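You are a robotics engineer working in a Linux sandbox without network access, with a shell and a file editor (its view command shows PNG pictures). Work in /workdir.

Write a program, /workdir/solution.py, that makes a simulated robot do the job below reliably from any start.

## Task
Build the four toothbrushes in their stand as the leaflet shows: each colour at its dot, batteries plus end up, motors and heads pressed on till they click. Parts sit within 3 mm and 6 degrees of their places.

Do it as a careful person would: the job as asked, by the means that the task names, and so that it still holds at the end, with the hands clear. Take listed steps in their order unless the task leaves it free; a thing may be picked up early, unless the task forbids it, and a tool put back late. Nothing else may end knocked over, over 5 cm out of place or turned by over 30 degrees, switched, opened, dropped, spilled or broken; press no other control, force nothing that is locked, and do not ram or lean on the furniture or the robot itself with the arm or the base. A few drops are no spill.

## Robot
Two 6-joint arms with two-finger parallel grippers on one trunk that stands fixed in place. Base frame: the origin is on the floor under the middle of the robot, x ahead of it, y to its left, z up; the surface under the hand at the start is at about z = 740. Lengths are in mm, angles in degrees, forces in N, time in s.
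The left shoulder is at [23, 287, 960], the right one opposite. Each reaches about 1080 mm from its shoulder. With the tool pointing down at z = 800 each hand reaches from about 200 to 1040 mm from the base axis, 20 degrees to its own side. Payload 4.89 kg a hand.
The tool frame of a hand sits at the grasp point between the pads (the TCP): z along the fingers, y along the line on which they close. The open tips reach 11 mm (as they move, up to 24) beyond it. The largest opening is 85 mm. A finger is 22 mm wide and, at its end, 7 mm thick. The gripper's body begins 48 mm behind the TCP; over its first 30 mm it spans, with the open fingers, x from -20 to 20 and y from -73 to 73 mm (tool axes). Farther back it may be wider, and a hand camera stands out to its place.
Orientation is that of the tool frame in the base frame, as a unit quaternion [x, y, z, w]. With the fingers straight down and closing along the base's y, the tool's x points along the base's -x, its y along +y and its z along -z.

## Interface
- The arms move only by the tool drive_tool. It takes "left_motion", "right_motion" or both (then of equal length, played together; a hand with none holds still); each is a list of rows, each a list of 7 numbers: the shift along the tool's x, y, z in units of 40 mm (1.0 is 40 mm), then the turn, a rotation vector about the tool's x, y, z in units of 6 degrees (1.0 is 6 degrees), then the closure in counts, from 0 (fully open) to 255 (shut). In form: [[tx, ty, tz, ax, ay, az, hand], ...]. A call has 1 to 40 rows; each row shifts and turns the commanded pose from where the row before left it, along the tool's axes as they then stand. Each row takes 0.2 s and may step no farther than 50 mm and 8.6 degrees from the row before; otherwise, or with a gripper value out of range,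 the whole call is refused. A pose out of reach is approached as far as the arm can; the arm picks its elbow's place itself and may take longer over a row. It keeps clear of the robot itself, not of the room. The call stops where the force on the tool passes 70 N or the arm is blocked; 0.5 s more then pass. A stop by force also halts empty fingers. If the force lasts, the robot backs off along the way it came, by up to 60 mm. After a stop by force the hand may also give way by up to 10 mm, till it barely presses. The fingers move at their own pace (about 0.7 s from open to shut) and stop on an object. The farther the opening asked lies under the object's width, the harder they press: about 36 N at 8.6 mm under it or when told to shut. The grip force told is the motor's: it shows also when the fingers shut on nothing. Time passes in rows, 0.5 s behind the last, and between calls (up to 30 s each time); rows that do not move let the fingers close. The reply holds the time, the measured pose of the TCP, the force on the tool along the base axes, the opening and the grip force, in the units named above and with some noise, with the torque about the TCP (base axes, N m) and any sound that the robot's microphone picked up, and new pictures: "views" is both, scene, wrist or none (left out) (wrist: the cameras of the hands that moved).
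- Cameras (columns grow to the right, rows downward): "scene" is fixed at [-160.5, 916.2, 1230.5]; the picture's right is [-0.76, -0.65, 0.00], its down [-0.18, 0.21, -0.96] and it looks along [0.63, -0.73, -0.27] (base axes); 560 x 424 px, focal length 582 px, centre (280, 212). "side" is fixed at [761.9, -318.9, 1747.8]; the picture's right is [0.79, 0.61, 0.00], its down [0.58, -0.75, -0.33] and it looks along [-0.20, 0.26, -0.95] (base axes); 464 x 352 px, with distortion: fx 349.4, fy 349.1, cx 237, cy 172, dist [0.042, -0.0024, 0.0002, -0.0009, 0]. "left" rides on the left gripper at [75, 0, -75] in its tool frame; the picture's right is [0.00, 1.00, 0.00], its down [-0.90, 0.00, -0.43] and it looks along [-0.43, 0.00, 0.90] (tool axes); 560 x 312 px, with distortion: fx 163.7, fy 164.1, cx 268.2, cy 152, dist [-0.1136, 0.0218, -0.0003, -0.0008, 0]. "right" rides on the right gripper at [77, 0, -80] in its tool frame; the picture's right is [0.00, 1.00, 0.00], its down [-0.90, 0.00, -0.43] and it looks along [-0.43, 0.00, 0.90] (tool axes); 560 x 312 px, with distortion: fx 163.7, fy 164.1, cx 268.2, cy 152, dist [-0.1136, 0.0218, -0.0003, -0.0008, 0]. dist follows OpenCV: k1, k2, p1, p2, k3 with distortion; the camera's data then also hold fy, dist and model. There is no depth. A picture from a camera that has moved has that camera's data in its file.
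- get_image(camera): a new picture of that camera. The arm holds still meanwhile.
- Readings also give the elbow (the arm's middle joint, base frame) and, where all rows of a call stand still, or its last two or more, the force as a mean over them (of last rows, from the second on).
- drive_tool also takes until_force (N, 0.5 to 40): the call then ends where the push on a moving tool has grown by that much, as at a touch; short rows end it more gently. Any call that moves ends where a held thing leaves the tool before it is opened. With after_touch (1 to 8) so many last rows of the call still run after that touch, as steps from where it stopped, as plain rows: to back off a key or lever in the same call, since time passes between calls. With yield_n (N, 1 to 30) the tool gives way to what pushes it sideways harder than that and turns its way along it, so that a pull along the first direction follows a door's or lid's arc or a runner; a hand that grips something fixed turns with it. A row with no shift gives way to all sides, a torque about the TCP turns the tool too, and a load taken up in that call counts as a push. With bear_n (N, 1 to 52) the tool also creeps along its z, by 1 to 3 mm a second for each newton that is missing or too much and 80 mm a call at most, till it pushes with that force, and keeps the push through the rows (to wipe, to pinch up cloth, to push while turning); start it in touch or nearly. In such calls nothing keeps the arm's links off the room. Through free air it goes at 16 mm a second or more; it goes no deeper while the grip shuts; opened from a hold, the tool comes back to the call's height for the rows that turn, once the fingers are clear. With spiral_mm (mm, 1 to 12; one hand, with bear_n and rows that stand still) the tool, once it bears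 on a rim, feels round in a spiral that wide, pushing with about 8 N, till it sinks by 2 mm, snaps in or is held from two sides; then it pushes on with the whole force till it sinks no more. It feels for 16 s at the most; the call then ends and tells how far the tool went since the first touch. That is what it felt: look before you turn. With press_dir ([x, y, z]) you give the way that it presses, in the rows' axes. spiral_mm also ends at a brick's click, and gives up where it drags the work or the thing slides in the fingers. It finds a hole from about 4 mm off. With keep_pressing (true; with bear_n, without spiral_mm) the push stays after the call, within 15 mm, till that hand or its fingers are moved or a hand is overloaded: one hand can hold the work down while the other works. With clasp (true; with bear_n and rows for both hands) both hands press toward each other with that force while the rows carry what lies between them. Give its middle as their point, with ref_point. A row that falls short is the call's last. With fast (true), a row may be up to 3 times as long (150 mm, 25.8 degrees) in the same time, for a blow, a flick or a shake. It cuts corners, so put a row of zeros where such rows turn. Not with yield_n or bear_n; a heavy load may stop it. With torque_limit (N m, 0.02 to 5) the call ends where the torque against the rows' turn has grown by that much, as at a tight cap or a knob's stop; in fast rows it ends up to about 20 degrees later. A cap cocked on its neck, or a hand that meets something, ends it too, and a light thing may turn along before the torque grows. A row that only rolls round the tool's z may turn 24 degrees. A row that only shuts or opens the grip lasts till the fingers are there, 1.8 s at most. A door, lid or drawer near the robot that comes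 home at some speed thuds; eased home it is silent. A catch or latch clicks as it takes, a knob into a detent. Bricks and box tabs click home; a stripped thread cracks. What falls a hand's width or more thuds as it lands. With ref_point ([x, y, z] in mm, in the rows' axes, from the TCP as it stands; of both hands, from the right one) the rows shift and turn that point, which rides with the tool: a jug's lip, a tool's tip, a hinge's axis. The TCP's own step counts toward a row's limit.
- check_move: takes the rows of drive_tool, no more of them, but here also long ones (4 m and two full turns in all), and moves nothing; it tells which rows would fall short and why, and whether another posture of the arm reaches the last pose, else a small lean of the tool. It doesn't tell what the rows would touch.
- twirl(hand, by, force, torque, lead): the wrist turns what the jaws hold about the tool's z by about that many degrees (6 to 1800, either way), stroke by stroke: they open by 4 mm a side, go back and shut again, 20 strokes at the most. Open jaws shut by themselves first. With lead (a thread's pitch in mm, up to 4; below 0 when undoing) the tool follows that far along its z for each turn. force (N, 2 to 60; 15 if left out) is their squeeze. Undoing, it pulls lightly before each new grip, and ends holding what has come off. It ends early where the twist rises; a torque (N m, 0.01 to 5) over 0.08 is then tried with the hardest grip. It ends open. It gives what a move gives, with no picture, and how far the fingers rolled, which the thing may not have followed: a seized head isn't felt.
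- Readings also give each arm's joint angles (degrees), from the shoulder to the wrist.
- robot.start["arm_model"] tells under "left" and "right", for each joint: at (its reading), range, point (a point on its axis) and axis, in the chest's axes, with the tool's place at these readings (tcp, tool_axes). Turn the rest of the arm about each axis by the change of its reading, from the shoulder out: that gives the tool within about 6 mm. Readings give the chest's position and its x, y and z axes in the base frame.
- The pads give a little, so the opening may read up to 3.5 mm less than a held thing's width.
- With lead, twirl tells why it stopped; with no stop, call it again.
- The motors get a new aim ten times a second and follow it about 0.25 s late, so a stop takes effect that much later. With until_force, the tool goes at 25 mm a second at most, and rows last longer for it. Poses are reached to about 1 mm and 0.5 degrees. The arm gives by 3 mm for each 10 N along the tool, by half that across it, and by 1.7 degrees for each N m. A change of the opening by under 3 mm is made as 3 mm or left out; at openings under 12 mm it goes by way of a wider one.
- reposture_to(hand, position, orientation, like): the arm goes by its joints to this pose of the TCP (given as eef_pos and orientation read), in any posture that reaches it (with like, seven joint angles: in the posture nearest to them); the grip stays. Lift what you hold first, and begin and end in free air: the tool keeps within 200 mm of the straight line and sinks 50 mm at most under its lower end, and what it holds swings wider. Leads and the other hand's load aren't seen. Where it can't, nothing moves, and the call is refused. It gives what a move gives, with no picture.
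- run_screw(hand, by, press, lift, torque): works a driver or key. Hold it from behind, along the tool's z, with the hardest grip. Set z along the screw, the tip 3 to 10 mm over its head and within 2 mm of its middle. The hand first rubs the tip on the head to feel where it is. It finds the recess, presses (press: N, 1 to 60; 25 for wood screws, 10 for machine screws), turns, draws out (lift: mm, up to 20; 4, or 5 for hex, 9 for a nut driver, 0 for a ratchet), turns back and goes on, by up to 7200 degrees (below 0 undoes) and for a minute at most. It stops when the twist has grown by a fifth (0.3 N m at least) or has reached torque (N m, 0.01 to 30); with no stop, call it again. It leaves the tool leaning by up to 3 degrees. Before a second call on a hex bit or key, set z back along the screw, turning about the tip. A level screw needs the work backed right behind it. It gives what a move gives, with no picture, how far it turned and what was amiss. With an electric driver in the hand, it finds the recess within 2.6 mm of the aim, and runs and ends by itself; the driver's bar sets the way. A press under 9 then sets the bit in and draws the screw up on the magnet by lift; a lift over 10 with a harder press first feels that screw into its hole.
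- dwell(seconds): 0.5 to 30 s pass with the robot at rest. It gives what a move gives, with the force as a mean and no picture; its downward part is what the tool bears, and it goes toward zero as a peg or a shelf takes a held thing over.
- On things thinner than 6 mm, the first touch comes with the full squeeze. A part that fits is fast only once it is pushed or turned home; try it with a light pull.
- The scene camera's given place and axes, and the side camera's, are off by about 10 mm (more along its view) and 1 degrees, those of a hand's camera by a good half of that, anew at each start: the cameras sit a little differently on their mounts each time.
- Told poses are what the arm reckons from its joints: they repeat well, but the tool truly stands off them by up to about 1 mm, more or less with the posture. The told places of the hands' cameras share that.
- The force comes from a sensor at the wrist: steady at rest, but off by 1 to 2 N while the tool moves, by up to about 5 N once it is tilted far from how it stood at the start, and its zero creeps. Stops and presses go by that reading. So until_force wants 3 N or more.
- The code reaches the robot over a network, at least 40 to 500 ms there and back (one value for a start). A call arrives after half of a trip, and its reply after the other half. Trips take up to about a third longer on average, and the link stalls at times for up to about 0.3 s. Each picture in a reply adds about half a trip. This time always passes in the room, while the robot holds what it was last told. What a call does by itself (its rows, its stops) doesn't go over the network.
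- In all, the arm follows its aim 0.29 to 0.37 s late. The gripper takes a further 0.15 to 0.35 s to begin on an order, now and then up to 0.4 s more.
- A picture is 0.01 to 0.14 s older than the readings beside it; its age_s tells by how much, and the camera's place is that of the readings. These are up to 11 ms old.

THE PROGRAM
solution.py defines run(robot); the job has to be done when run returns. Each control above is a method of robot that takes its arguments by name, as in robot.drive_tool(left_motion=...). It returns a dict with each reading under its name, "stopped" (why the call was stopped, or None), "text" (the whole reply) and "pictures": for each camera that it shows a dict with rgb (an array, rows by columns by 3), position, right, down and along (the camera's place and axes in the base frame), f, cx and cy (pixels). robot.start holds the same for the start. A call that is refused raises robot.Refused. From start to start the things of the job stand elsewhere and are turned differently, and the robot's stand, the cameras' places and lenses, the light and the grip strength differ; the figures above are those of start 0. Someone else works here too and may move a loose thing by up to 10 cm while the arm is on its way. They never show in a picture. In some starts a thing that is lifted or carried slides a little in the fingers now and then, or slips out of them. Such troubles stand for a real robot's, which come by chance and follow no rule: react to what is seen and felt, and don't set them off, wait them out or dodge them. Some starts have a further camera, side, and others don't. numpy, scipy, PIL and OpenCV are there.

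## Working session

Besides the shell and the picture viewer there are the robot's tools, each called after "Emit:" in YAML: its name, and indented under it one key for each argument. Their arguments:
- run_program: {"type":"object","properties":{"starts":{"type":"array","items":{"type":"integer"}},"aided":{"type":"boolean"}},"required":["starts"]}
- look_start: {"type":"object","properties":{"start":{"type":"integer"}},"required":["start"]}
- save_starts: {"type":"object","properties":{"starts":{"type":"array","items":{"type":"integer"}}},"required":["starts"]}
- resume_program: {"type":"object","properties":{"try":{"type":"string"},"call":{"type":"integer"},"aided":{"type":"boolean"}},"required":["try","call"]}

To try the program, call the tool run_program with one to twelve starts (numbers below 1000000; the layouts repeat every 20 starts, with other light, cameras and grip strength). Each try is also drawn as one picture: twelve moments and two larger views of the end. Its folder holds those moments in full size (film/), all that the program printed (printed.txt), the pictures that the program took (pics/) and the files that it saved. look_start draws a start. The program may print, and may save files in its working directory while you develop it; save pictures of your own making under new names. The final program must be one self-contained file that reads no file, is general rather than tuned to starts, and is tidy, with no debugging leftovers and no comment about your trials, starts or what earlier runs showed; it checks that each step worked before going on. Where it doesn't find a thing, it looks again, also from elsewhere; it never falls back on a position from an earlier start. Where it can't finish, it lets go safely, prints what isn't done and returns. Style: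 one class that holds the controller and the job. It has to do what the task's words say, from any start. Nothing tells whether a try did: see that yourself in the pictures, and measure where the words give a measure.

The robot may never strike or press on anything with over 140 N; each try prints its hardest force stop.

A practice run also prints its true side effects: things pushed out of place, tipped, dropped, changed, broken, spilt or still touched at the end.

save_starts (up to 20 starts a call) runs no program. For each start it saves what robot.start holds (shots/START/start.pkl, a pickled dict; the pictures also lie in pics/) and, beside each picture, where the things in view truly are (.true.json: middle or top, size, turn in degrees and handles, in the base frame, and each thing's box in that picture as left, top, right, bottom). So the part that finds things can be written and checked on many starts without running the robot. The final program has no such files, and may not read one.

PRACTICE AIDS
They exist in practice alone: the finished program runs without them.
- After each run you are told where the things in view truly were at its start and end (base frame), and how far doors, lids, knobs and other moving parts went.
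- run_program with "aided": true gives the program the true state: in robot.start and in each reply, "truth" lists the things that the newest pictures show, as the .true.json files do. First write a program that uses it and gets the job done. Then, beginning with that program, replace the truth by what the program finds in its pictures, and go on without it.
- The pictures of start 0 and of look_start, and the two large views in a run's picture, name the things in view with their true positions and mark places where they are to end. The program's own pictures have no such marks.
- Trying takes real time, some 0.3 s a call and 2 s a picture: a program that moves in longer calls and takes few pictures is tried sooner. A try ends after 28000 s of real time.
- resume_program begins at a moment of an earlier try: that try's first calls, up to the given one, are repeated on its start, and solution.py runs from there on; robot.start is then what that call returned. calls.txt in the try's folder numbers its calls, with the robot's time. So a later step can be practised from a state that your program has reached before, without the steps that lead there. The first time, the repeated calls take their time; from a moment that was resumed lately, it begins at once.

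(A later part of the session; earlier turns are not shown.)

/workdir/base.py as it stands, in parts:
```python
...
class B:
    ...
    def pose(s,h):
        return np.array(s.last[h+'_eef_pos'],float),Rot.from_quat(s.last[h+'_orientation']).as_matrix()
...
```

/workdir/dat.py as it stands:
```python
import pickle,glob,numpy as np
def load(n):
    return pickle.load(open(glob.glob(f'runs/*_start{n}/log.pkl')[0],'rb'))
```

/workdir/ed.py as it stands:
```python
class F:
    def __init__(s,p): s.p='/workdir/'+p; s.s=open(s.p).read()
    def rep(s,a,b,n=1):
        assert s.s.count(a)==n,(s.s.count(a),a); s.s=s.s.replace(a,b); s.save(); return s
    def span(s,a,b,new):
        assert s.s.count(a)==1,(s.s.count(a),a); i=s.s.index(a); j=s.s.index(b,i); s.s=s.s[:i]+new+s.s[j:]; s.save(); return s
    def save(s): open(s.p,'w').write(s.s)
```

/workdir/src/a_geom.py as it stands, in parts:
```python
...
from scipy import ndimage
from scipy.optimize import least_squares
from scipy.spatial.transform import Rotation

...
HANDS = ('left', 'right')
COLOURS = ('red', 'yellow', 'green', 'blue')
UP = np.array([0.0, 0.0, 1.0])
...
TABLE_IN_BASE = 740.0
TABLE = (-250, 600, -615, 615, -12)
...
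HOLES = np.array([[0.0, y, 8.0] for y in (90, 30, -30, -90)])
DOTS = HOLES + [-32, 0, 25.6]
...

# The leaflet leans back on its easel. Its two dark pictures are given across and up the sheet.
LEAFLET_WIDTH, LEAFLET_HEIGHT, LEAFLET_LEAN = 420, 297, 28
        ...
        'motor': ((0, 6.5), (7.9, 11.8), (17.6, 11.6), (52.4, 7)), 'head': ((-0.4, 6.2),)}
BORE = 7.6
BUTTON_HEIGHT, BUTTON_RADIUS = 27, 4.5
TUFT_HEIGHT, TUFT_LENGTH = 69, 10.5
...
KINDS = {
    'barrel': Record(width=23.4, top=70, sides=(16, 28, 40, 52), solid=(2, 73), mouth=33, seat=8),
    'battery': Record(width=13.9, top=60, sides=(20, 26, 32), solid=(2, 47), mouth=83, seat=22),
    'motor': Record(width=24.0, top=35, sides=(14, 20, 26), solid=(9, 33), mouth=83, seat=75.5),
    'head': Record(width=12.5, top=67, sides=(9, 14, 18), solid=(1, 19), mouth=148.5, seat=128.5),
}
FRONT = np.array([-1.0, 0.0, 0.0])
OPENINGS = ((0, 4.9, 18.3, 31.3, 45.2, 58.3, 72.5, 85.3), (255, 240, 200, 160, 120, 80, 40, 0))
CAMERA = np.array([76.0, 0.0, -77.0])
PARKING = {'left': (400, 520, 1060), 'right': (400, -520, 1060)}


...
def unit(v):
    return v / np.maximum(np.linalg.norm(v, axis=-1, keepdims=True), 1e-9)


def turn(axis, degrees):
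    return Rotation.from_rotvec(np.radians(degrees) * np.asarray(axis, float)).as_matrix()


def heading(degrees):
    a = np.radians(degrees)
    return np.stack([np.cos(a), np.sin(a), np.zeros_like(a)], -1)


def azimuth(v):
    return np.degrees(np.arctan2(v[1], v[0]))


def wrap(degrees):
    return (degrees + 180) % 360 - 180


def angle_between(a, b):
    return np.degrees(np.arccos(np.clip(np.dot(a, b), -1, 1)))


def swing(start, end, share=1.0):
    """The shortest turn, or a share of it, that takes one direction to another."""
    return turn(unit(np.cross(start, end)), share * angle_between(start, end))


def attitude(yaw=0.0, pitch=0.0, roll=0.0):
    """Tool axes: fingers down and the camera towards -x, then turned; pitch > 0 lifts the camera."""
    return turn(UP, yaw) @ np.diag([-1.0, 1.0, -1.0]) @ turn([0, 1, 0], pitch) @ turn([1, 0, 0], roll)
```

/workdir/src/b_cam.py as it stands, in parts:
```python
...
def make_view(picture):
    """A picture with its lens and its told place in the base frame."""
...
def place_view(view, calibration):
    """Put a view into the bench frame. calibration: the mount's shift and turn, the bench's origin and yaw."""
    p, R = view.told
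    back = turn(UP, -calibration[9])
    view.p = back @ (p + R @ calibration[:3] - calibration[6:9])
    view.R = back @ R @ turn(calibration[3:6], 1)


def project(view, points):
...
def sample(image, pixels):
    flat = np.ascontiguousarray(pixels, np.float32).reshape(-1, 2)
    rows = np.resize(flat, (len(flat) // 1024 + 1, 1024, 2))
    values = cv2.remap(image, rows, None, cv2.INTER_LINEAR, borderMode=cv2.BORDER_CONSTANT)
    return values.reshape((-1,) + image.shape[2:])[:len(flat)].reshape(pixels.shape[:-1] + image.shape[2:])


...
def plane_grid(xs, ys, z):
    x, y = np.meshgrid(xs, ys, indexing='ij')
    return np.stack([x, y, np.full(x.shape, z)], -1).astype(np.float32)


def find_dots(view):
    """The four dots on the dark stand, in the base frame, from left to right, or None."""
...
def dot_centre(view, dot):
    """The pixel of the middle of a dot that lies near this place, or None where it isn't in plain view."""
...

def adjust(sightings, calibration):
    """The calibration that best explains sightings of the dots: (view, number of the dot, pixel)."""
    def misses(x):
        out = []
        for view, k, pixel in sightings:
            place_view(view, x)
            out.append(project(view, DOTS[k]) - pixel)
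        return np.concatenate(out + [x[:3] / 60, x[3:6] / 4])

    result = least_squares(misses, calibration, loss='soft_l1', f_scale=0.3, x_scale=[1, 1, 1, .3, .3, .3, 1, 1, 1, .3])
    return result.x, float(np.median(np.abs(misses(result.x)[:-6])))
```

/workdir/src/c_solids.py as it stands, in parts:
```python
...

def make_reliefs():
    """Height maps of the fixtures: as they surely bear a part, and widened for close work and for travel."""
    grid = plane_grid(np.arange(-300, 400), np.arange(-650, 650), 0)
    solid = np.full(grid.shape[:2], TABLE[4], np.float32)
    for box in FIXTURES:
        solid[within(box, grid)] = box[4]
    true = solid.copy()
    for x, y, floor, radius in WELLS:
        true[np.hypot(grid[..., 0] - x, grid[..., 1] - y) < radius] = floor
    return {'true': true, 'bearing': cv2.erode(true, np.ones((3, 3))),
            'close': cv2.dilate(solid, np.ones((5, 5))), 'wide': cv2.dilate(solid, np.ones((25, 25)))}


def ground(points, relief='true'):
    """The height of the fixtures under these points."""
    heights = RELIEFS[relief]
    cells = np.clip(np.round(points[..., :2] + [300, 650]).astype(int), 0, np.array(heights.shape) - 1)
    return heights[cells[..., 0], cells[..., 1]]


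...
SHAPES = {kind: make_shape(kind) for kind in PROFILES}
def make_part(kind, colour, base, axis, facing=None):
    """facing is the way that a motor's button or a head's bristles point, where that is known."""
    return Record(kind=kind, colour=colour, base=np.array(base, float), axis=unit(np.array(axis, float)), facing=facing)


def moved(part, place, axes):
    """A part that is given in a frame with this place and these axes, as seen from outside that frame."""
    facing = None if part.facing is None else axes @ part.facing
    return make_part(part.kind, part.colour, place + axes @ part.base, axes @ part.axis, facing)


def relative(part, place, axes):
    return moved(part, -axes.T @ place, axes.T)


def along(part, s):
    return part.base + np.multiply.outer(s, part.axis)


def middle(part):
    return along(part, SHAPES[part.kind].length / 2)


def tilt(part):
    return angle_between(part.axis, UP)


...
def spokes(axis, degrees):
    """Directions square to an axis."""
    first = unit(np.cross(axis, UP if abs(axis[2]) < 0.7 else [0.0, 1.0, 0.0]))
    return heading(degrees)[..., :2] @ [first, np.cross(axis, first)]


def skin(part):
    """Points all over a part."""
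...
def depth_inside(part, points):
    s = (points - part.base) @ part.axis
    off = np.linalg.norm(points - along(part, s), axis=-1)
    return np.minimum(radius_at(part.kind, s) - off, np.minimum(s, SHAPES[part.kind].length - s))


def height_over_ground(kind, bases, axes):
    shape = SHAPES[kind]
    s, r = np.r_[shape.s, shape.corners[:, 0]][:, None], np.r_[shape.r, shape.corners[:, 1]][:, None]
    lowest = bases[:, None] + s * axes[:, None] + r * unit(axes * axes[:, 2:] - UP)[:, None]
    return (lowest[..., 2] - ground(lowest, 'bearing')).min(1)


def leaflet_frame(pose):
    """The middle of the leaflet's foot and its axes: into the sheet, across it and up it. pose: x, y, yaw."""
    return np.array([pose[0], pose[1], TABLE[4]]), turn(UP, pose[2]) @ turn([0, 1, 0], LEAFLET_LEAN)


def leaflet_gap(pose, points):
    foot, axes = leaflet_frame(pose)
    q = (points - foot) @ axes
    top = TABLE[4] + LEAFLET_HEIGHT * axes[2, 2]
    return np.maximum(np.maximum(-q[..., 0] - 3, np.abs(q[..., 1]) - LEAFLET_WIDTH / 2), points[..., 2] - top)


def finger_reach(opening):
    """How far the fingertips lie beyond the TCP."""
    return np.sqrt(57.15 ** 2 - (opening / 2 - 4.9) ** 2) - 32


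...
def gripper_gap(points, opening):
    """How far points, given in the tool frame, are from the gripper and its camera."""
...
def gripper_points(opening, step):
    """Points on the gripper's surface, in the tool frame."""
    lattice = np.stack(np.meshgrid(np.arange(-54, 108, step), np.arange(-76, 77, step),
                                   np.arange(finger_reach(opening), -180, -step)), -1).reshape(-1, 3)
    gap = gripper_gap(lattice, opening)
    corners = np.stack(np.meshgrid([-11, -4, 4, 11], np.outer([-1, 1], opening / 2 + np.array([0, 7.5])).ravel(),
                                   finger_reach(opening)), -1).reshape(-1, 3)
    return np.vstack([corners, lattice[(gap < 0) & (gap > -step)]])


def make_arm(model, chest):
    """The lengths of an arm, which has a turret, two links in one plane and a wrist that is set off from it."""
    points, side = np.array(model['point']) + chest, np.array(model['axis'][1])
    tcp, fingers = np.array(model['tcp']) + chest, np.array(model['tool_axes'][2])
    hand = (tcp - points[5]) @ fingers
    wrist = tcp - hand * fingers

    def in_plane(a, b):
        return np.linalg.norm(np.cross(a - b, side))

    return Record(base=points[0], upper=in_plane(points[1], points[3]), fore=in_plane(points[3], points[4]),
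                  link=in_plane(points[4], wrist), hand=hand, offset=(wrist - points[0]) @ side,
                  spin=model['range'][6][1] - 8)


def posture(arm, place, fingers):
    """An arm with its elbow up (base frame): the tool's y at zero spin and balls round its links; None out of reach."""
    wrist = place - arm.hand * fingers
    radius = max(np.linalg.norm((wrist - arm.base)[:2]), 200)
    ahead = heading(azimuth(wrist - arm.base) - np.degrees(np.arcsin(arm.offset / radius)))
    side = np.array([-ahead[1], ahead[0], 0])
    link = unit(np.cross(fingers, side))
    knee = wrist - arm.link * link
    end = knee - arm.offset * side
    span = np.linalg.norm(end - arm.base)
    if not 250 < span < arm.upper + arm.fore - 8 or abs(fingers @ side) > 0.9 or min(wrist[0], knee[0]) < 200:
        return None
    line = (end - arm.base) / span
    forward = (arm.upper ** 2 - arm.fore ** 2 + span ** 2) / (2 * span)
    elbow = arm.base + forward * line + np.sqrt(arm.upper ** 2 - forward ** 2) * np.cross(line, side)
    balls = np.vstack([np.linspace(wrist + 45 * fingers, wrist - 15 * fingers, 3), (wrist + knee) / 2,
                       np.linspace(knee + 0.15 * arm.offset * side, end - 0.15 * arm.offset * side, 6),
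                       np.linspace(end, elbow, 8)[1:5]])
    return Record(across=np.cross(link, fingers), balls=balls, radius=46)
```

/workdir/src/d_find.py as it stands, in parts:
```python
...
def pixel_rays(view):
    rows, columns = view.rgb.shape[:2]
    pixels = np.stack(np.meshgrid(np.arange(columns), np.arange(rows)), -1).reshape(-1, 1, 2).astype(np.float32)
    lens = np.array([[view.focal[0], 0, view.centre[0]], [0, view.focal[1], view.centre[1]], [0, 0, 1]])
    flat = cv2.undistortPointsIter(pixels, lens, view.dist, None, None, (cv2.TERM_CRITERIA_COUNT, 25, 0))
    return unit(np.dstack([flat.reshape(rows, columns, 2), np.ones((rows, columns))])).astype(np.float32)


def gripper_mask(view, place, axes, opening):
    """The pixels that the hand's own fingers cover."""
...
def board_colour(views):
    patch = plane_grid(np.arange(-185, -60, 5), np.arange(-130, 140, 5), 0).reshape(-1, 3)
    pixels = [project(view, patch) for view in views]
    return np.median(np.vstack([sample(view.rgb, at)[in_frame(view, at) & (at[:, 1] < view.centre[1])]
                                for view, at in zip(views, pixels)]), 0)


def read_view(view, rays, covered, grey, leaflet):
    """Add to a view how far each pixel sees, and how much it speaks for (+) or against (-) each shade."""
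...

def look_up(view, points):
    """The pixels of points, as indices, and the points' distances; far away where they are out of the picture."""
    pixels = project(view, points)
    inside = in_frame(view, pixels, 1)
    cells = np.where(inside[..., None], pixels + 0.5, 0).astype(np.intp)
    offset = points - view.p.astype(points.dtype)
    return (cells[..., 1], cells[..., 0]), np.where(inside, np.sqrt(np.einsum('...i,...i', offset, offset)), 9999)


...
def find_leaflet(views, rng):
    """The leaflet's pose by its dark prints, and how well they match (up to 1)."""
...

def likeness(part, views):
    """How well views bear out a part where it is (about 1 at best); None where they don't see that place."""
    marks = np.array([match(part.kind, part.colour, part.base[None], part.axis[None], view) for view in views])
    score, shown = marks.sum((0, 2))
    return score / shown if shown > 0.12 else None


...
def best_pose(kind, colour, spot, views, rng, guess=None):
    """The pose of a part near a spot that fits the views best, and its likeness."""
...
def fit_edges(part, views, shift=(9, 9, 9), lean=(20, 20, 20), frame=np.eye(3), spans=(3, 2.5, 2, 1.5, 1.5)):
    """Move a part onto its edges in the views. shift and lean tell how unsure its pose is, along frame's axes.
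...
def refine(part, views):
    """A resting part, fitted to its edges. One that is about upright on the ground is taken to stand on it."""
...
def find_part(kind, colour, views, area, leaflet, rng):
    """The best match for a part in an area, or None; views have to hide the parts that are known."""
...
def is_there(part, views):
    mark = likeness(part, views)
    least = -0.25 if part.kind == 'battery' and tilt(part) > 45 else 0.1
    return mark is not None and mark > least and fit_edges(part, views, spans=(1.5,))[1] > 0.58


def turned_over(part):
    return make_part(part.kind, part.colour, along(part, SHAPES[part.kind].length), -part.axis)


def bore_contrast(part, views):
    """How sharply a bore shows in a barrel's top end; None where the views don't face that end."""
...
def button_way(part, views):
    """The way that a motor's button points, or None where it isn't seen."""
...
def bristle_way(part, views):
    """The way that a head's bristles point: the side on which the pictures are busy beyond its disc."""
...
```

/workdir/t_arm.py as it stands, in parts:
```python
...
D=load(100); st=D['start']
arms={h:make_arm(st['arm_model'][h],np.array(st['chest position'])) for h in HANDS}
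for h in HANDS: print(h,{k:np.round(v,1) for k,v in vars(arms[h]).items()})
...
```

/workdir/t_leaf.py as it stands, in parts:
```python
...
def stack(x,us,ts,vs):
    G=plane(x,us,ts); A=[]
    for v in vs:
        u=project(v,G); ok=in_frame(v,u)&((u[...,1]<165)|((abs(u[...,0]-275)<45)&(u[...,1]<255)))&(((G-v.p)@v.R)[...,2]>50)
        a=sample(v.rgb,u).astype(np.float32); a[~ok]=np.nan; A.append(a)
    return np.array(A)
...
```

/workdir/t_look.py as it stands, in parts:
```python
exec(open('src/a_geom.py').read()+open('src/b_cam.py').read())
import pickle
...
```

```bash
cd /workdir && grep -n "grip\|down\|open" runs/005_start0/printed.txt | cut -c1-200 | head; python3 - <<'E'
from ed import F
F('src/a_geom.py').rep("""    'barrel': Record(width=23.4, top=70, sides=(16, 28, 40, 52), solid=(2, 73), mouth=33, seat=8),
    'battery': Record(width=13.9, top=60, sides=(20, 26, 32), solid=(2, 47), mouth=83, seat=22),
    'motor': Record(width=24.0, top=35, sides=(14, 20, 26), solid=(9, 33), mouth=83, seat=75.5),
    'head': Record(width=12.5, top=67, sides=(9, 14, 18), solid=(1, 19), mouth=148.5, seat=128.5),
}""","""    'barrel': Record(width=23.4, top=70, sides=(40, 30, 50, 20), mouth=33, seat=8),
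    'battery': Record(width=13.9, top=60, sides=(26, 20, 33), mouth=83, seat=48),
    'motor': Record(width=24.0, top=35, sides=(21, 26, 17), mouth=83, seat=75.5),
    'head': Record(width=12.5, top=67, sides=(16, 12), mouth=148.5, seat=128.5),
}""").rep("""PARKING = {'left': (400, 520, 1060), 'right': (400, -520, 1060)}
""","""FLOOR = 85

# Places for the left hand; the right one's are their mirror images. In the base frame: parking and first looks.
PARKING = (400, 520, 1060)
LOOKOUTS = ((560, 190, 1020), (620, 0, 1020), (480, 60, 1060), (620, -120, 1040))
# Looks at the dots: yaw, pitch, roll, distance. Looks over the table: the camera's x and y, yaw.
DOT_LOOKS = ((0, 0, 0, 175), (0, 20, 0, 190), (0, -30, 0, 165), (-85, 0, 0, 175), (0, 0, -25, 175), (85, 0, 0, 175))
SURVEY = ((-60, 100, 80), (-40, 270, 80), (30, 400, 0), (60, 220, 0), (60, 40, 0), (-170, 60, 0), (-170, 230, 0),
          (-170, 400, 0))
""").rep("""def attitude(yaw""","""def tool_axes(fingers, across):
    return np.column_stack([np.cross(across, fingers), across, fingers])


def turn_between(start, end):
    \"\"\"The turn from one set of axes to another, as a rotation vector in the first.\"\"\"
    return np.degrees(Rotation.from_matrix(start.T @ end).as_rotvec())


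def rows_between(start, end, step):
    \"\"\"Poses on the straight way from one pose to another, a row apart.\"\"\"
    rotation = turn_between(start[1], end[1])
    count = int(np.ceil(max(np.linalg.norm(end[0] - start[0]) / step, np.linalg.norm(rotation) / 8.3, 1)))
    return [(start[0] + t * (end[0] - start[0]), start[1] @ turn(rotation, t)) for t in np.arange(1, count + 1) / count]


def to_bench(calibration, place, axes):
    back = turn(UP, -calibration[9])
    return back @ (place - calibration[6:9]), back @ axes


def to_base(calibration, place, axes):
    forth = turn(UP, calibration[9])
    return forth @ place + calibration[6:9], forth @ axes


def attitude(yaw""")
F('src/b_cam.py').rep("""    p, R = view.told
    back = turn(UP, -calibration[9])
    view.p = back @ (p + R @ calibration[:3] - calibration[6:9])
    view.R = back @ R @ turn(calibration[3:6], 1)
""","""    p, R = view.told
    view.p, view.R = to_bench(calibration, p + R @ calibration[:3], R @ turn(calibration[3:6], 1))
""")
f=F('src/c_solids.py')
f.span("""    gap = gripper_gap(lattice, opening)
""","""def make_arm""","""    gap = gripper_gap(lattice, opening)
    shell = lattice[(gap > 0) & (gap <= step)]
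    for _ in range(2):
        slope = np.stack([gripper_gap(shell + e, opening) - gripper_gap(shell - e, opening) for e in np.eye(3) / 9], -1)
        shell = shell - unit(slope) * gripper_gap(shell, opening)[:, None]
    corners = np.stack(np.meshgrid([-11, -4, 4, 11], np.outer([-1, 1], opening / 2 + np.array([0, 7.5])).ravel(),
                                   finger_reach(opening)), -1).reshape(-1, 3)
    return np.vstack([corners, shell])


""")
f.rep("""    \"\"\"An arm with its elbow up (base frame): the tool's y at zero spin and balls round its links; None out of reach.\"\"\"""",
"""    \"\"\"An arm with its elbow up: the tool's y at zero spin and balls round its links; None out of reach.\"\"\"""")
f.rep("""    if not 250 < span < arm.upper + arm.fore - 8 or abs(fingers @ side) > 0.9 or min(wrist[0], knee[0]) < 200:
        return None
""","""    cramped = span < 220 or min(wrist[0], knee[0]) < arm.base[0] + 140
    if cramped or span > arm.upper + arm.fore - 8 or abs(fingers @ side) > 0.85:
        return None
""")
f.rep("""    return Record(across=np.cross(link, fingers), balls=balls, radius=46)
""","""    return Record(across=np.cross(link, fingers), balls=balls, radius=46, stretch=span / (arm.upper + arm.fore))


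def spin_of(stance, axes):
    \"\"\"The angle of the wrist's last joint.\"\"\"
    return np.degrees(np.arctan2(np.cross(stance.across, axes[:, 1]) @ axes[:, 2], stance.across @ axes[:, 1]))


def top_grasps(part):
    \"\"\"Ways to take a part from its top end, as merit and pose. The pads keep off a button and bristles.\"\"\"
    front = spokes(part.axis, 0.0) if part.facing is None else part.facing
    angles = {'motor': (-40, -30, -15, 0, 15, 30, 40), 'head': (0,)}.get(part.kind, range(-90, 90, 15))
    for angle, flip in product(angles, (0, 180)):
        across = turn(part.axis, angle + flip) @ np.cross(front, part.axis)
        yield 0.0, along(part, KINDS[part.kind].top), tool_axes(-part.axis, unit(across))


def side_grasps(part, slants):
    \"\"\"Ways to take a part by its sides, the fingers at these angles to its axis, as merit and pose.\"\"\"
    kind = KINDS[part.kind]
    if abs(part.axis[2]) > 0.85:
        sides = [(0, side) for side in spokes(part.axis, np.arange(0, 360, 30))]
    else:
        sides = [(roll, turn(part.axis, roll) @ unit(UP - part.axis[2] * part.axis)) for roll in (0, -14, 14, -28, 28)]
    for (rank, slant), (roll, side), flip in product(enumerate(slants), sides, (1, -1)):
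        fingers = -np.cos(np.radians(slant)) * part.axis - np.sin(np.radians(slant)) * side
        axes = tool_axes(fingers, flip * np.cross(part.axis, side))
        corner = finger_reach(kind.width) * fingers - 11 * np.sign(np.round(axes[:, 0] @ side, 3)) * axes[:, 0]
        for (order, s), bite in product(enumerate(kind.sides), (0.72, 0.5, 0.3)):
            if fingers[2] < -0.55:
                merit = 5 * (bite - 0.72) - 0.3 * rank - 0.15 * order - abs(roll) / 25
                yield merit, along(part, s) - bite * kind.width / 2 * side - corner, axes


def in_grip(part, place, axes):
    \"\"\"A part in the tool frame, once the pads have centred it.\"\"\"
    load = relative(part, place, axes)
    flat = np.array([1.0, 0.0, 1.0])
    load = moved(load, np.zeros(3), swing(load.axis, unit(load.axis * flat)))
    load.base = load.base * flat
    if part.kind == 'head' and part.facing is not None and load.axis[2] < -0.95:
        load.facing = np.sign(load.facing[0]) * np.cross(load.axis, [0.0, 1.0, 0.0])
    return load


def upright_pose(load, foot, yaw):
    \"\"\"A pose of the tool in which its load stands on a point.\"\"\"
    axes = swing(attitude(yaw) @ load.axis, UP) @ attitude(yaw)
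    return foot - axes @ load.base, axes


def lying_pose(load, spot, yaw):
    \"\"\"A pose of the tool in which its load lies on a point.\"\"\"
    axis = attitude(yaw) @ load.axis
    axes = swing(axis, unit(axis - axis[2] * UP)) @ attitude(yaw)
    return spot + KINDS[load.kind].width / 2 * UP - axes @ middle(load), axes
""")
E
python3 - <<'E'
import os; os.chdir('/workdir')
from offl import *
t=time.time()
for st in (3.0,8.0):
    P=gripper_points(40,st); print(len(P),np.percentile(gripper_gap(P,40),[0,1,50,99,100]).round(2),time.time()-t)
E
```

```text
3: down t 7.4 pos [621.9, 63.8, 877.4] err [-0.   0.6 -0.6] [0.1 0.2 0.1] F [-0.2, 0.6, 0.4] w 85.3 0.1 
9: down t 16.6 pos [650.2, 166.2, 905.3] err [0.1 0.2 0.2] [-0.2  0.1  0. ] F [-0.1, 0.3, -0.5] w 85.3 0.0 
15: down t 25.9 pos [607.0, 170.0, 914.5] err [ 0.   0.4 -0.7] [ 0.2 -0.1 -0.1] F [0.2, 0.2, 0.6] w 85.3 0.0 
28:grip t 115.5 pos [651.2, -399.1, 764.4] err [0.2 0.2 0.2] [ 0.1 -0.   0.2] F [1.6, 0.8, -3.2] w 24.1 36.1 
29:down t 127.4 pos [563.4, -69.8, 781.4] err [0.6 0.2 0. ] [0.1 0.  0. ] F [1.0, 1.0, -1.3] w 24.1 35.5 stopped in row 7 (right hand): the force on the tool changed
30:open t 129.0 pos [563.4, -69.8, 781.4] err [0.6 0.2 0. ] [0.1 0.  0. ] F [1.3, 1.1, -1.0] w 45.5 0.1 
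9237 [-0.    0.    0.    4.46  9.6 ] 0.0808868408203125
1370 [-0.    0.    0.   18.17 18.17] 0.08960103988647461
```

```bash
cd /workdir && python3 - <<'E'
from ed import F
f=F('src/c_solids.py')
f.span("""    for _ in range(2):
        slope""","""    corners = np.stack(np.meshgrid([-11""","""    slope = np.stack([gripper_gap(shell + e, opening) - gripper_gap(shell - e, opening) for e in np.eye(3) / 2], -1)
    shell -= unit(slope) * (gripper_gap(shell, opening) / np.maximum(np.linalg.norm(slope, axis=1), 1))[:, None]
""")
f.rep("return np.vstack([corners, shell])","return np.vstack([corners, shell[np.abs(gripper_gap(shell, opening)) < 1]])")
E
cat > src/e_job.py <<'E'


# ---------------------------------------------------------------- the controller and the job

class Assembler:
    """Drives the two arms, one at a time, and builds the toothbrushes.

    A part is known by a key: its kind and the colour of its brush. A setback raises RuntimeError;
    the part is then looked at anew and taken on from there.
    """

    def __init__(self, robot):
        self.robot, self.readings = robot, dict(robot.start)
        self.rng = np.random.default_rng(0)
        self.hands = [Record(name=name, side=side, opening=85.3, load=None, parked=False, rays=None, masks={})
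                      for name, side in zip(HANDS, (1, -1))]
        for hand in self.hands:
            hand.aim = self.told(hand)
            hand.model = make_arm(robot.start['arm_model'][hand.name], np.array(robot.start['chest position']))
            self.set_calibration(hand, np.r_[np.zeros(6), 660, 0, TABLE_IN_BASE - TABLE[4], 0])
        self.leaflet, self.holes = None, {}
        self.parts, self.last_seen, self.phantoms, self.done = {}, {}, [], set()
        self.clicked, self.whim = False, 0.0

    # ------------------------------------------------------------ moving

    def set_calibration(self, hand, calibration):
        hand.calibration = calibration
        hand.arm = Record(**{**vars(hand.model), 'base': to_bench(calibration, hand.model.base, np.eye(3))[0]})

    def told(self, hand):
        return (np.array(self.readings[f'{hand.name}_eef_pos'], float),
                Rotation.from_quat(self.readings[f'{hand.name}_orientation']).as_matrix())

    def pose(self, hand):
        return to_bench(hand.calibration, *self.told(hand))

    def aim(self, hand):
        return to_bench(hand.calibration, *hand.aim)

    def held(self, hand):
        return moved(hand.load, *self.pose(hand))

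    def holds(self, hand, kind):
        return abs(self.readings[f'{hand.name}_grip_width'] - KINDS[kind].width) < 2.6

    def send(self, hand, steps, **options):
        """One call of rows, given without the closure. Returns why it was stopped."""
        closure = round(np.interp(hand.opening, *OPENINGS))
        rows = [[float(value) for value in step] + [closure] for step in steps]
        try:
            reply = self.robot.drive_tool(**{f'{hand.name}_motion': rows}, **options)
        except self.robot.Refused as refusal:
            raise RuntimeError(f'a move was refused: {refusal}')
        self.readings.update(reply)
        self.clicked |= any(sound in str(reply.get('heard')) for sound in ('snap', 'click'))
        if hand.load and not self.holds(hand, hand.load.kind):
            hand.aim = self.told(hand)
            raise RuntimeError(f'the {hand.load.kind} left the fingers')
        return reply['stopped']

    def drive(self, hand, poses, **options):
        """Pass through poses that lie a row apart. Returns whether the move ended at a touch."""
        for first in range(0, len(poses), 40):
            start, steps = hand.aim, []
            for pose in poses[first:first + 40]:
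                place, axes = to_base(hand.calibration, *pose)
                steps.append(np.r_[(place - hand.aim[0]) @ hand.aim[1] / 40, turn_between(hand.aim[1], axes) / 6])
                hand.aim = place, axes
            stopped = self.send(hand, steps, **options)
            if stopped and 'as much as was asked' in stopped:
                way = unit(hand.aim[0] - start[0])
                hand.aim = start[0] + (self.told(hand)[0] - start[0]) @ way * way, hand.aim[1]
                return True
            if stopped:
                hand.aim = self.told(hand)
                raise RuntimeError(f'the {hand.name} arm was {stopped}')
        return False

    def slide(self, hand, place, axes=None, step=40.0, **options):
        start = self.aim(hand)
        return self.drive(hand, rows_between(start, (place, start[1] if axes is None else axes), step), **options)

    def on_aim(self, hand):
        """Whether a free hand stands where it was sent; if not, the aim is taken from where it stands."""
        place, axes = self.told(hand)
        if np.linalg.norm(place - hand.aim[0]) < 2 and np.linalg.norm(turn_between(axes, hand.aim[1])) < 1.2:
            return True
        hand.aim = place, axes
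        return False

    def grip(self, hand, opening):
        hand.opening = opening
        self.send(hand, np.zeros((1, 6)))

    def bear(self, hand, force, rows=5, **options):
        self.send(hand, np.zeros((rows, 6)), bear_n=force, **options)
        hand.aim = self.told(hand)

    def rise(self, hand, height):
        """Draw the hand upwards, in the plane of its fingers."""
        place, axes = self.aim(hand)
        self.slide(hand, place + height * way_out(axes), step=15)
        self.on_aim(hand)

    def skyline(self, points):
        """The heights that a travelling hand keeps above."""
        heights = np.full(len(points), float(FLOOR))
        for part in self.parts.values():
            top = along(part, np.array([0, SHAPES[part.kind].length]))[:, 2].max() + 10
            if top > FLOOR:
                near = np.linalg.norm(points[:, :2] - middle(part)[:2], axis=1) < 32
                heights[near] = np.maximum(heights[near], top)
        if self.leaflet is not None:
            foot, axes = leaflet_frame(self.leaflet)
            depth, across = (points - foot) @ heading(self.leaflet[2]) + 25, (points - foot) @ axes[:, 1]
            sheet = foot[2] + np.minimum(depth / np.tan(np.radians(LEAFLET_LEAN)), LEAFLET_HEIGHT * axes[2, 2] + 20)
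            heights = np.where(np.abs(across) < LEAFLET_WIDTH / 2 + 25, np.maximum(heights, sheet), heights)
        return heights

    def hover(self, hand, place, axes, load=None):
        """The lowest place at or over this one at which the hand may travel; None out of reach."""
        points = np.vstack([gripper_points(24, 14), gripper_points(85, 14)] + ([skin(load)] if load else []))
        points = place + points @ axes.T
        for _ in range(2):
            place = place + max((self.skyline(points) - points[:, 2]).max(), 0) * UP
            stance = posture(hand.arm, place, axes[:, 2])
            if stance is None or abs(spin_of(stance, axes)) > hand.arm.spin:
                return None
            points = (stance.balls[:, None] + stance.radius * np.vstack([np.eye(3), -np.eye(3)])).reshape(-1, 3)
        return place

    def route(self, hand, stations):
        """Poses that lead through stations over everything in the way, or None. The wrist never wraps round."""
        stances = [posture(hand.arm, place, axes[:, 2]) for place, axes in stations]
        if not all(stances):
            return None
        spins = [np.clip(spin_of(stance, axes), 1 - hand.arm.spin, hand.arm.spin - 1)
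                 for stance, (_, axes) in zip(stances, stations)]
        poses = []
        for (start, first), (end, last), spin, to_spin in zip(stations, stations[1:], spins, spins[1:]):
            degrees = np.hypot(angle_between(first[:, 2], last[:, 2]), to_spin - spin)
            for t in np.linspace(0, 1, int(np.linalg.norm(end - start) / 80 + degrees / 7.5) + 3):
                place, fingers = start + t * (end - start), swing(first[:, 2], last[:, 2], t) @ first[:, 2]
                stance = posture(hand.arm, place, fingers)
                axes = stance and tool_axes(fingers, turn(fingers, spin + t * (to_spin - spin)) @ stance.across)
                place = stance and self.hover(hand, place, axes, hand.load)
                if place is None:
                    return None
                poses.append((place, axes))
        heights = ndimage.maximum_filter1d([place[2] for place, _ in poses], 3)
        heights = np.minimum(np.maximum.accumulate(heights), np.maximum.accumulate(heights[::-1])[::-1])
        return [(np.r_[place[:2], height], axes) for (place, axes), height in zip(poses, heights)]

    def travel(self, hand, place, axes, opening=None):
        """Go up, across and down to the lowest safe place over a pose, once the other hand is out of the way."""
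        for other in self.hands:
            if other is not hand and not other.parked:
                self.park(other)
        hand.parked = False
        self.cruise(hand, place, axes, opening)

    def cruise(self, hand, place, axes, opening):
        for _ in range(3):
            start, end = self.aim(hand), (self.hover(hand, place, axes, hand.load), axes)
            if end[0] is None:
                break
            front = [(np.array([-130, np.clip(p[1], -250, 250), 150]), attitude()) for p, _ in (start, end)]
            routes = (self.route(hand, [start, *via, end]) for via in ([], front[1:], front[:1], front))
            poses = next(filter(None, routes), None)
            if poses is None:
                break
            if poses[0][0][2] > start[0][2] + 5:
                self.slide(hand, poses[0][0])
            hand.opening = opening or hand.opening
            poses = [self.aim(hand), *poses[1:], end, end]
            self.drive(hand, [row for a, b in zip(poses, poses[1:]) for row in rows_between(a, b, 48)])
            if self.on_aim(hand):
                return
        raise RuntimeError(f'the {hand.name} arm finds no way there')

    def park(self, hand):
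        self.cruise(hand, *to_bench(hand.calibration, np.multiply(PARKING, (1, hand.side, 1)), attitude()), None)
        hand.parked = True

    # ------------------------------------------------------------ looking

    def shoot(self, hand):
        view = make_view(self.robot.get_image(camera=hand.name)['pictures'][hand.name])
        view.hand, view.tool, view.opening = hand, self.told(hand), round(self.readings[f'{hand.name}_grip_width'])
        return view

    def read(self, view):
        hand = view.hand
        place_view(view, hand.calibration)
        if hand.rays is None:
            hand.rays = pixel_rays(view)
        if view.opening not in hand.masks:
            hand.masks[view.opening] = gripper_mask(view, *to_bench(hand.calibration, *view.tool), view.opening)
        read_view(view, hand.rays, hand.masks[view.opening], hand.grey, self.leaflet)
        return view

    def calibrate(self, hand):
        """Find the stand, and work out from its dots how the hand's camera sits on its mount."""
        for place in LOOKOUTS:
            self.travel(hand, *to_bench(hand.calibration, np.multiply(place, (1, hand.side, 1)), attitude()), 85.3)
            dots = find_dots(self.shoot(hand))
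            if dots is None:
                continue
            self.set_calibration(hand, np.r_[np.zeros(6), dots.mean(0) - DOTS.mean(0), 0])
            views, sightings = [], []
            for yaw, pitch, roll, distance in DOT_LOOKS:
                axes = attitude(hand.side * yaw, pitch, hand.side * roll)
                place = DOTS.mean(0) - axes @ (CAMERA + distance * np.array([-0.26, 0, 0.97]))
                place[2] = max(place[2], 125)
                if self.hover(hand, place, axes) is not None:
                    self.travel(hand, place, axes)
                    views.append(self.shoot(hand))
                    dots = find_dots(views[-1])
                    pixels = [] if dots is None else [dot_centre(views[-1], dot) for dot in dots]
                    sightings += [(views[-1], k, pixel) for k, pixel in enumerate(pixels) if pixel is not None]
            if len(sightings) >= 12:
                calibration, miss = adjust(sightings, hand.calibration)
                if miss < 0.5:
                    self.set_calibration(hand, calibration)
                    return views
        raise RuntimeError('the stand is not to be seen')

    def sweep(self, hand, scatter):
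        """Pictures of a hand's half of the table."""
        views = []
        for x, y, yaw in SURVEY + scatter * self.rng.uniform(-1, 1, (len(SURVEY), 3)):
            axes = attitude(hand.side * yaw)
            place = np.array([x, hand.side * y, 225]) - axes @ CAMERA
            if self.hover(hand, place, axes) is not None:
                self.travel(hand, place, axes, 85.3)
                views.append(self.shoot(hand))
        return views

    def get_bearings(self):
        """Calibrate both hands, and find the leaflet, the colours of the dots and the parts."""
        close, wide = [], []
        for hand in self.hands:
            near, far = self.calibrate(hand), self.sweep(hand, 0)
            for view in near + far:
                place_view(view, hand.calibration)
            self.set_calibration(hand, adjust(dot_sightings(near + far), hand.calibration)[0])
            hand.grey = board_colour(near)
            close, wide = close + near, wide + far
        self.leaflet = find_leaflet([self.read(view) for view in wide if view.p[0] > 40 and abs(view.p[1]) < 300],
                                    self.rng)[0]
        self.holes = dict(zip(dot_colours([self.read(view) for view in close]), HOLES))
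        self.pick_out(list(product(SEARCH_ORDER, COLOURS)), [self.read(view) for view in wide], AREA)

    def around(self, key):
        return [part for other, part in self.parts.items() if other != key]

    def pick_out(self, keys, views, area):
        """Look for these parts in an area of the views."""
        views = behind(views, self.around(None))
        for key in sorted(keys, key=lambda key: SEARCH_ORDER.index(key[0])):
            part = find_part(key[0], 'black' if key[0] == 'battery' else key[1], views, area, self.leaflet, self.rng)
            if part:
                self.parts[key], views = part, behind(views, [part])
                self.last_seen.pop(key, None)

    def lose(self, key, place):
        self.parts.pop(key, None)
        self.last_seen[key] = place

    def review(self, views, centre, skip=None):
        """Check the loose parts round a place against new views, and find those again that have gone."""
        gone = []
        for key, part in list(self.parts.items()):
            if key != skip and key not in self.done and np.linalg.norm(middle(part) - centre) < 180:
                masked = behind(views, self.around(key))
                if likeness(part, masked, 0.45) is not None:
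                    fitted = refine(part, masked)
                    if is_there(fitted, masked):
                        self.parts[key] = fitted
                    else:
                        self.lose(key, middle(part))
                        gone.append(key)
        self.pick_out(gone, views, square(centre, 200))

    def look(self, hand, points, earlier, key=None, wanted=None, height=0):
        """A slanting picture of points, from a side that earlier views lack, or from the side that is wanted."""
        centre, now = points.mean(0), self.aim(hand)
        near = [part for part in self.around(key) if np.linalg.norm(middle(part) - centre) < 170]
        options = []
        for yaw, back in product(range(0, 360, 15), (0, 45, 100)):
            axes = attitude(yaw, -30 + height / 4)
            place = self.hover(hand, np.r_[centre[:2], FLOOR + height] - back * heading(yaw), axes)
            if place is not None:
                eye = place + axes @ CAMERA
                apart = min([abs(wrap(azimuth(view.p - centre) - yaw - 180)) for view in earlier], default=180)
                merit = min(apart / 75, len(earlier)) + 2 * in_sight(eye, points, near)
                merit -= np.linalg.norm(eye - centre) / 150 + np.linalg.norm(turn_between(now[1], axes)) / 500
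                merit += self.whim * self.rng.normal() - (0 if wanted is None else 3 * heading(yaw) @ wanted)
                options.append((merit, place, axes))
        if not options:
            raise RuntimeError(f'the {hand.name} arm cannot look there')
        self.travel(hand, *max(options, key=lambda option: option[0])[1:], 85.3)
        return self.read(self.shoot(hand))

    def nearest_hand(self, *places):
        """The hand that has to stretch least for all of these places."""
        return min(self.hands, key=lambda hand: max(np.linalg.norm(place - hand.arm.base) for place in places)
                   + 100 * self.whim * self.rng.normal() + 40 * hand.parked)

    def search_near(self, key):
        """Look round the place where a part was last."""
        centre = np.r_[self.last_seen.pop(key)[:2], 15]
        hand, views = self.nearest_hand(centre), []
        for _ in range(3):
            views.append(self.look(hand, centre[None], views, height=50))
        self.review(views, centre)
        self.pick_out([key], views, square(centre, 200))

    def search_all(self, key):
        """Look over the whole table for all loose parts, passing over what has only looked like one before."""
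        hands = sorted(self.hands, key=lambda hand: hand.parked)
        views = [self.read(view) for hand in hands for view in self.sweep(hand, 25)]
        self.parts = {other: part for other, part in self.parts.items() if other in self.done}
        loose = [other for other in product(KINDS, COLOURS) if other not in self.done]
        self.pick_out(sorted(loose, key=lambda other: other != key), behind(views, self.phantoms), AREA)
        self.last_seen, self.phantoms = {}, self.phantoms if key in self.parts else []

    def examine(self, key, hand):
        """Look closely at a part, till its pose, a barrel's open end, a motor's button or the bristles are known."""
        part, views, wanted = self.parts[key], [], None
        while len(views) < 4:
            views.append(self.look(hand, along(part, np.linspace(5, 45, 5)), views, key, wanted))
            if len(views) > 1:
                found, wanted = locate(part, behind(views, self.around(key)), self.rng, key in self.done)
                if found is None:
                    self.lose(key, middle(part))
                    self.done.discard(key)
                    self.phantoms.append(part)
                    raise RuntimeError(f'the {key[1]} {key[0]} is not where it was')
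                part = self.parts[key] = found
                if wanted is None:
                    break
        self.review(views, middle(part), key)
        return views

    # ------------------------------------------------------------ planning

    def obstacles(self, key):
        return np.vstack([skin(part) for part in self.around(key)] + [[[0, 0, -999]]])

    def clearance(self, hand, place, axes, openings, obstacles, load=None):
        """The least gap between the hand or its arm and anything else; -inf out of reach."""
        stance = posture(hand.arm, place, axes[:, 2])
        if stance is None or abs(spin_of(stance, axes)) > hand.arm.spin:
            return -np.inf
        near = (obstacles[np.linalg.norm(obstacles - place, axis=1) < 230] - place) @ axes
        gaps = [(stance.balls[:, 2] - ground(stance.balls, 'wide')).min() - stance.radius - 25,
                leaflet_gap(self.leaflet, stance.balls).min() - stance.radius - 15,
                distance.cdist(stance.balls, obstacles[::5]).min() - stance.radius - 15]
        for opening in openings:
            shell = gripper_points(round(opening), 8)
            points = place + shell @ axes.T
            room = np.minimum(points[:, 2] - ground(points, 'close') + 1.5, leaflet_gap(self.leaflet, points) - 2)
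            gaps.append((room + 0.05 * np.minimum(shell[:, 2], 0)).min())
            if min(gaps) < -2:
                return min(gaps)
            gaps.append((gripper_gap(near, opening) + 0.03 * np.minimum(near[:, 2], 0)).min(initial=99))
        return min(gaps) if self.hover(hand, place, axes, load) is not None else -np.inf

    def choose(self, key, grasps, onward):
        """The best of these grasps that onward(hand, load) has a goal for, as a plan; None if there is none."""
        part, obstacles, width = self.parts[key], self.obstacles(key), KINDS[key[0]].width
        options = [(merit - 0.6 * hand.parked - cost + self.whim * self.rng.normal(), hand, place, axes, opening)
                   for merit, place, axes in grasps for hand in self.hands
                   for opening, cost in ((width + 16, 0), (width + 7, 0.5))]
        best = Record(merit=-np.inf)
        for merit, hand, place, axes, opening in sorted(options, key=lambda option: -option[0]):
            if merit <= best.merit:
                break
            gap = self.clearance(hand, place, axes, (opening, width), obstacles)
            if gap > -1.5:
                merit -= self.strain(hand, place, axes, gap)
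                goal = merit > best.merit and onward(hand, in_grip(part, place, axes))
                if goal and merit - goal.cost > best.merit:
                    best = Record(merit=merit - goal.cost, hand=hand, place=place, axes=axes, opening=opening, goal=goal)
        return best if best.merit > -np.inf else None

    def strain(self, hand, place, axes, gap):
        """What speaks against a pose: a narrow gap, a stretched arm, a twisted wrist."""
        stance = posture(hand.arm, place, axes[:, 2])
        narrow = 0.12 * max(7 - gap, 0) + 0.8 * max(2.5 - gap, 0)
        return narrow + 8 * max(stance.stretch - 0.9, 0) + (spin_of(stance, axes) / 200) ** 2

    def seat(self, key):
        """Where a part's foot is to end: in its hole, or in line with the part under it."""
        kind, colour = key
        under = self.parts.get(('motor' if kind == 'head' else 'barrel', colour))
        spot = self.holes[colour] if kind == 'barrel' else along(under, SHAPES[under.kind].length)
        return np.r_[spot[:2], KINDS[kind].seat]

    def seating(self, key, hand, load, obstacles):
        """How a hand can put its load into its place, with the button or the bristles to the front."""
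        yaws, seat = (0, -30, 30, -60, 60, -90, 90), self.seat(key)
        if load.facing is not None:
            yaws = [azimuth(FRONT) - azimuth(upright_pose(load, seat, 0)[1] @ load.facing)]
        goals = []
        for yaw in yaws:
            pose = upright_pose(load, seat, yaw)
            gap = self.clearance(hand, *pose, [KINDS[load.kind].width + 8], obstacles, load)
            if gap > 1:
                goals.append(Record(yaw=yaw, cost=self.strain(hand, *pose, gap)))
                if gap > 7:
                    break
        return min(goals, key=lambda goal: goal.cost, default=None)

    def landings(self, key, near):
        """Flat spots that both arms reach, the roomy and near ones first."""
        grid = plane_grid(np.arange(-160, 90, 20), np.arange(-300, 301, 20), 0).reshape(-1, 3).astype(float)
        grid = grid[ground(grid[:, None] + 25 * heading(np.arange(0, 360, 45)), 'close').any(1) == 0]
        things = np.vstack([self.obstacles(key)[::7], *self.last_seen.values()])
        room = distance.cdist(grid[:, :2], things[:, :2]).min(1)
        cost = np.linalg.norm(grid - [-130, 0, 0], axis=1) / 100 + np.linalg.norm(grid - near, axis=1) / 200
        cost += np.maximum(90 - room, 0) / 20 + self.whim * self.rng.normal(size=len(grid))
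        return [spot for spot, space in zip(grid[np.argsort(cost)], room[np.argsort(cost)]) if space > 35]

    def setting_down(self, hand, load, upright, spots, obstacles):
        """How a hand can stand its load on one of the spots, or lay it there so that it can be stood up next."""
        rest, opening = upright_pose if upright else lying_pose, KINDS[load.kind].width + 12
        place, axes = rest(load, np.zeros(3), 0)
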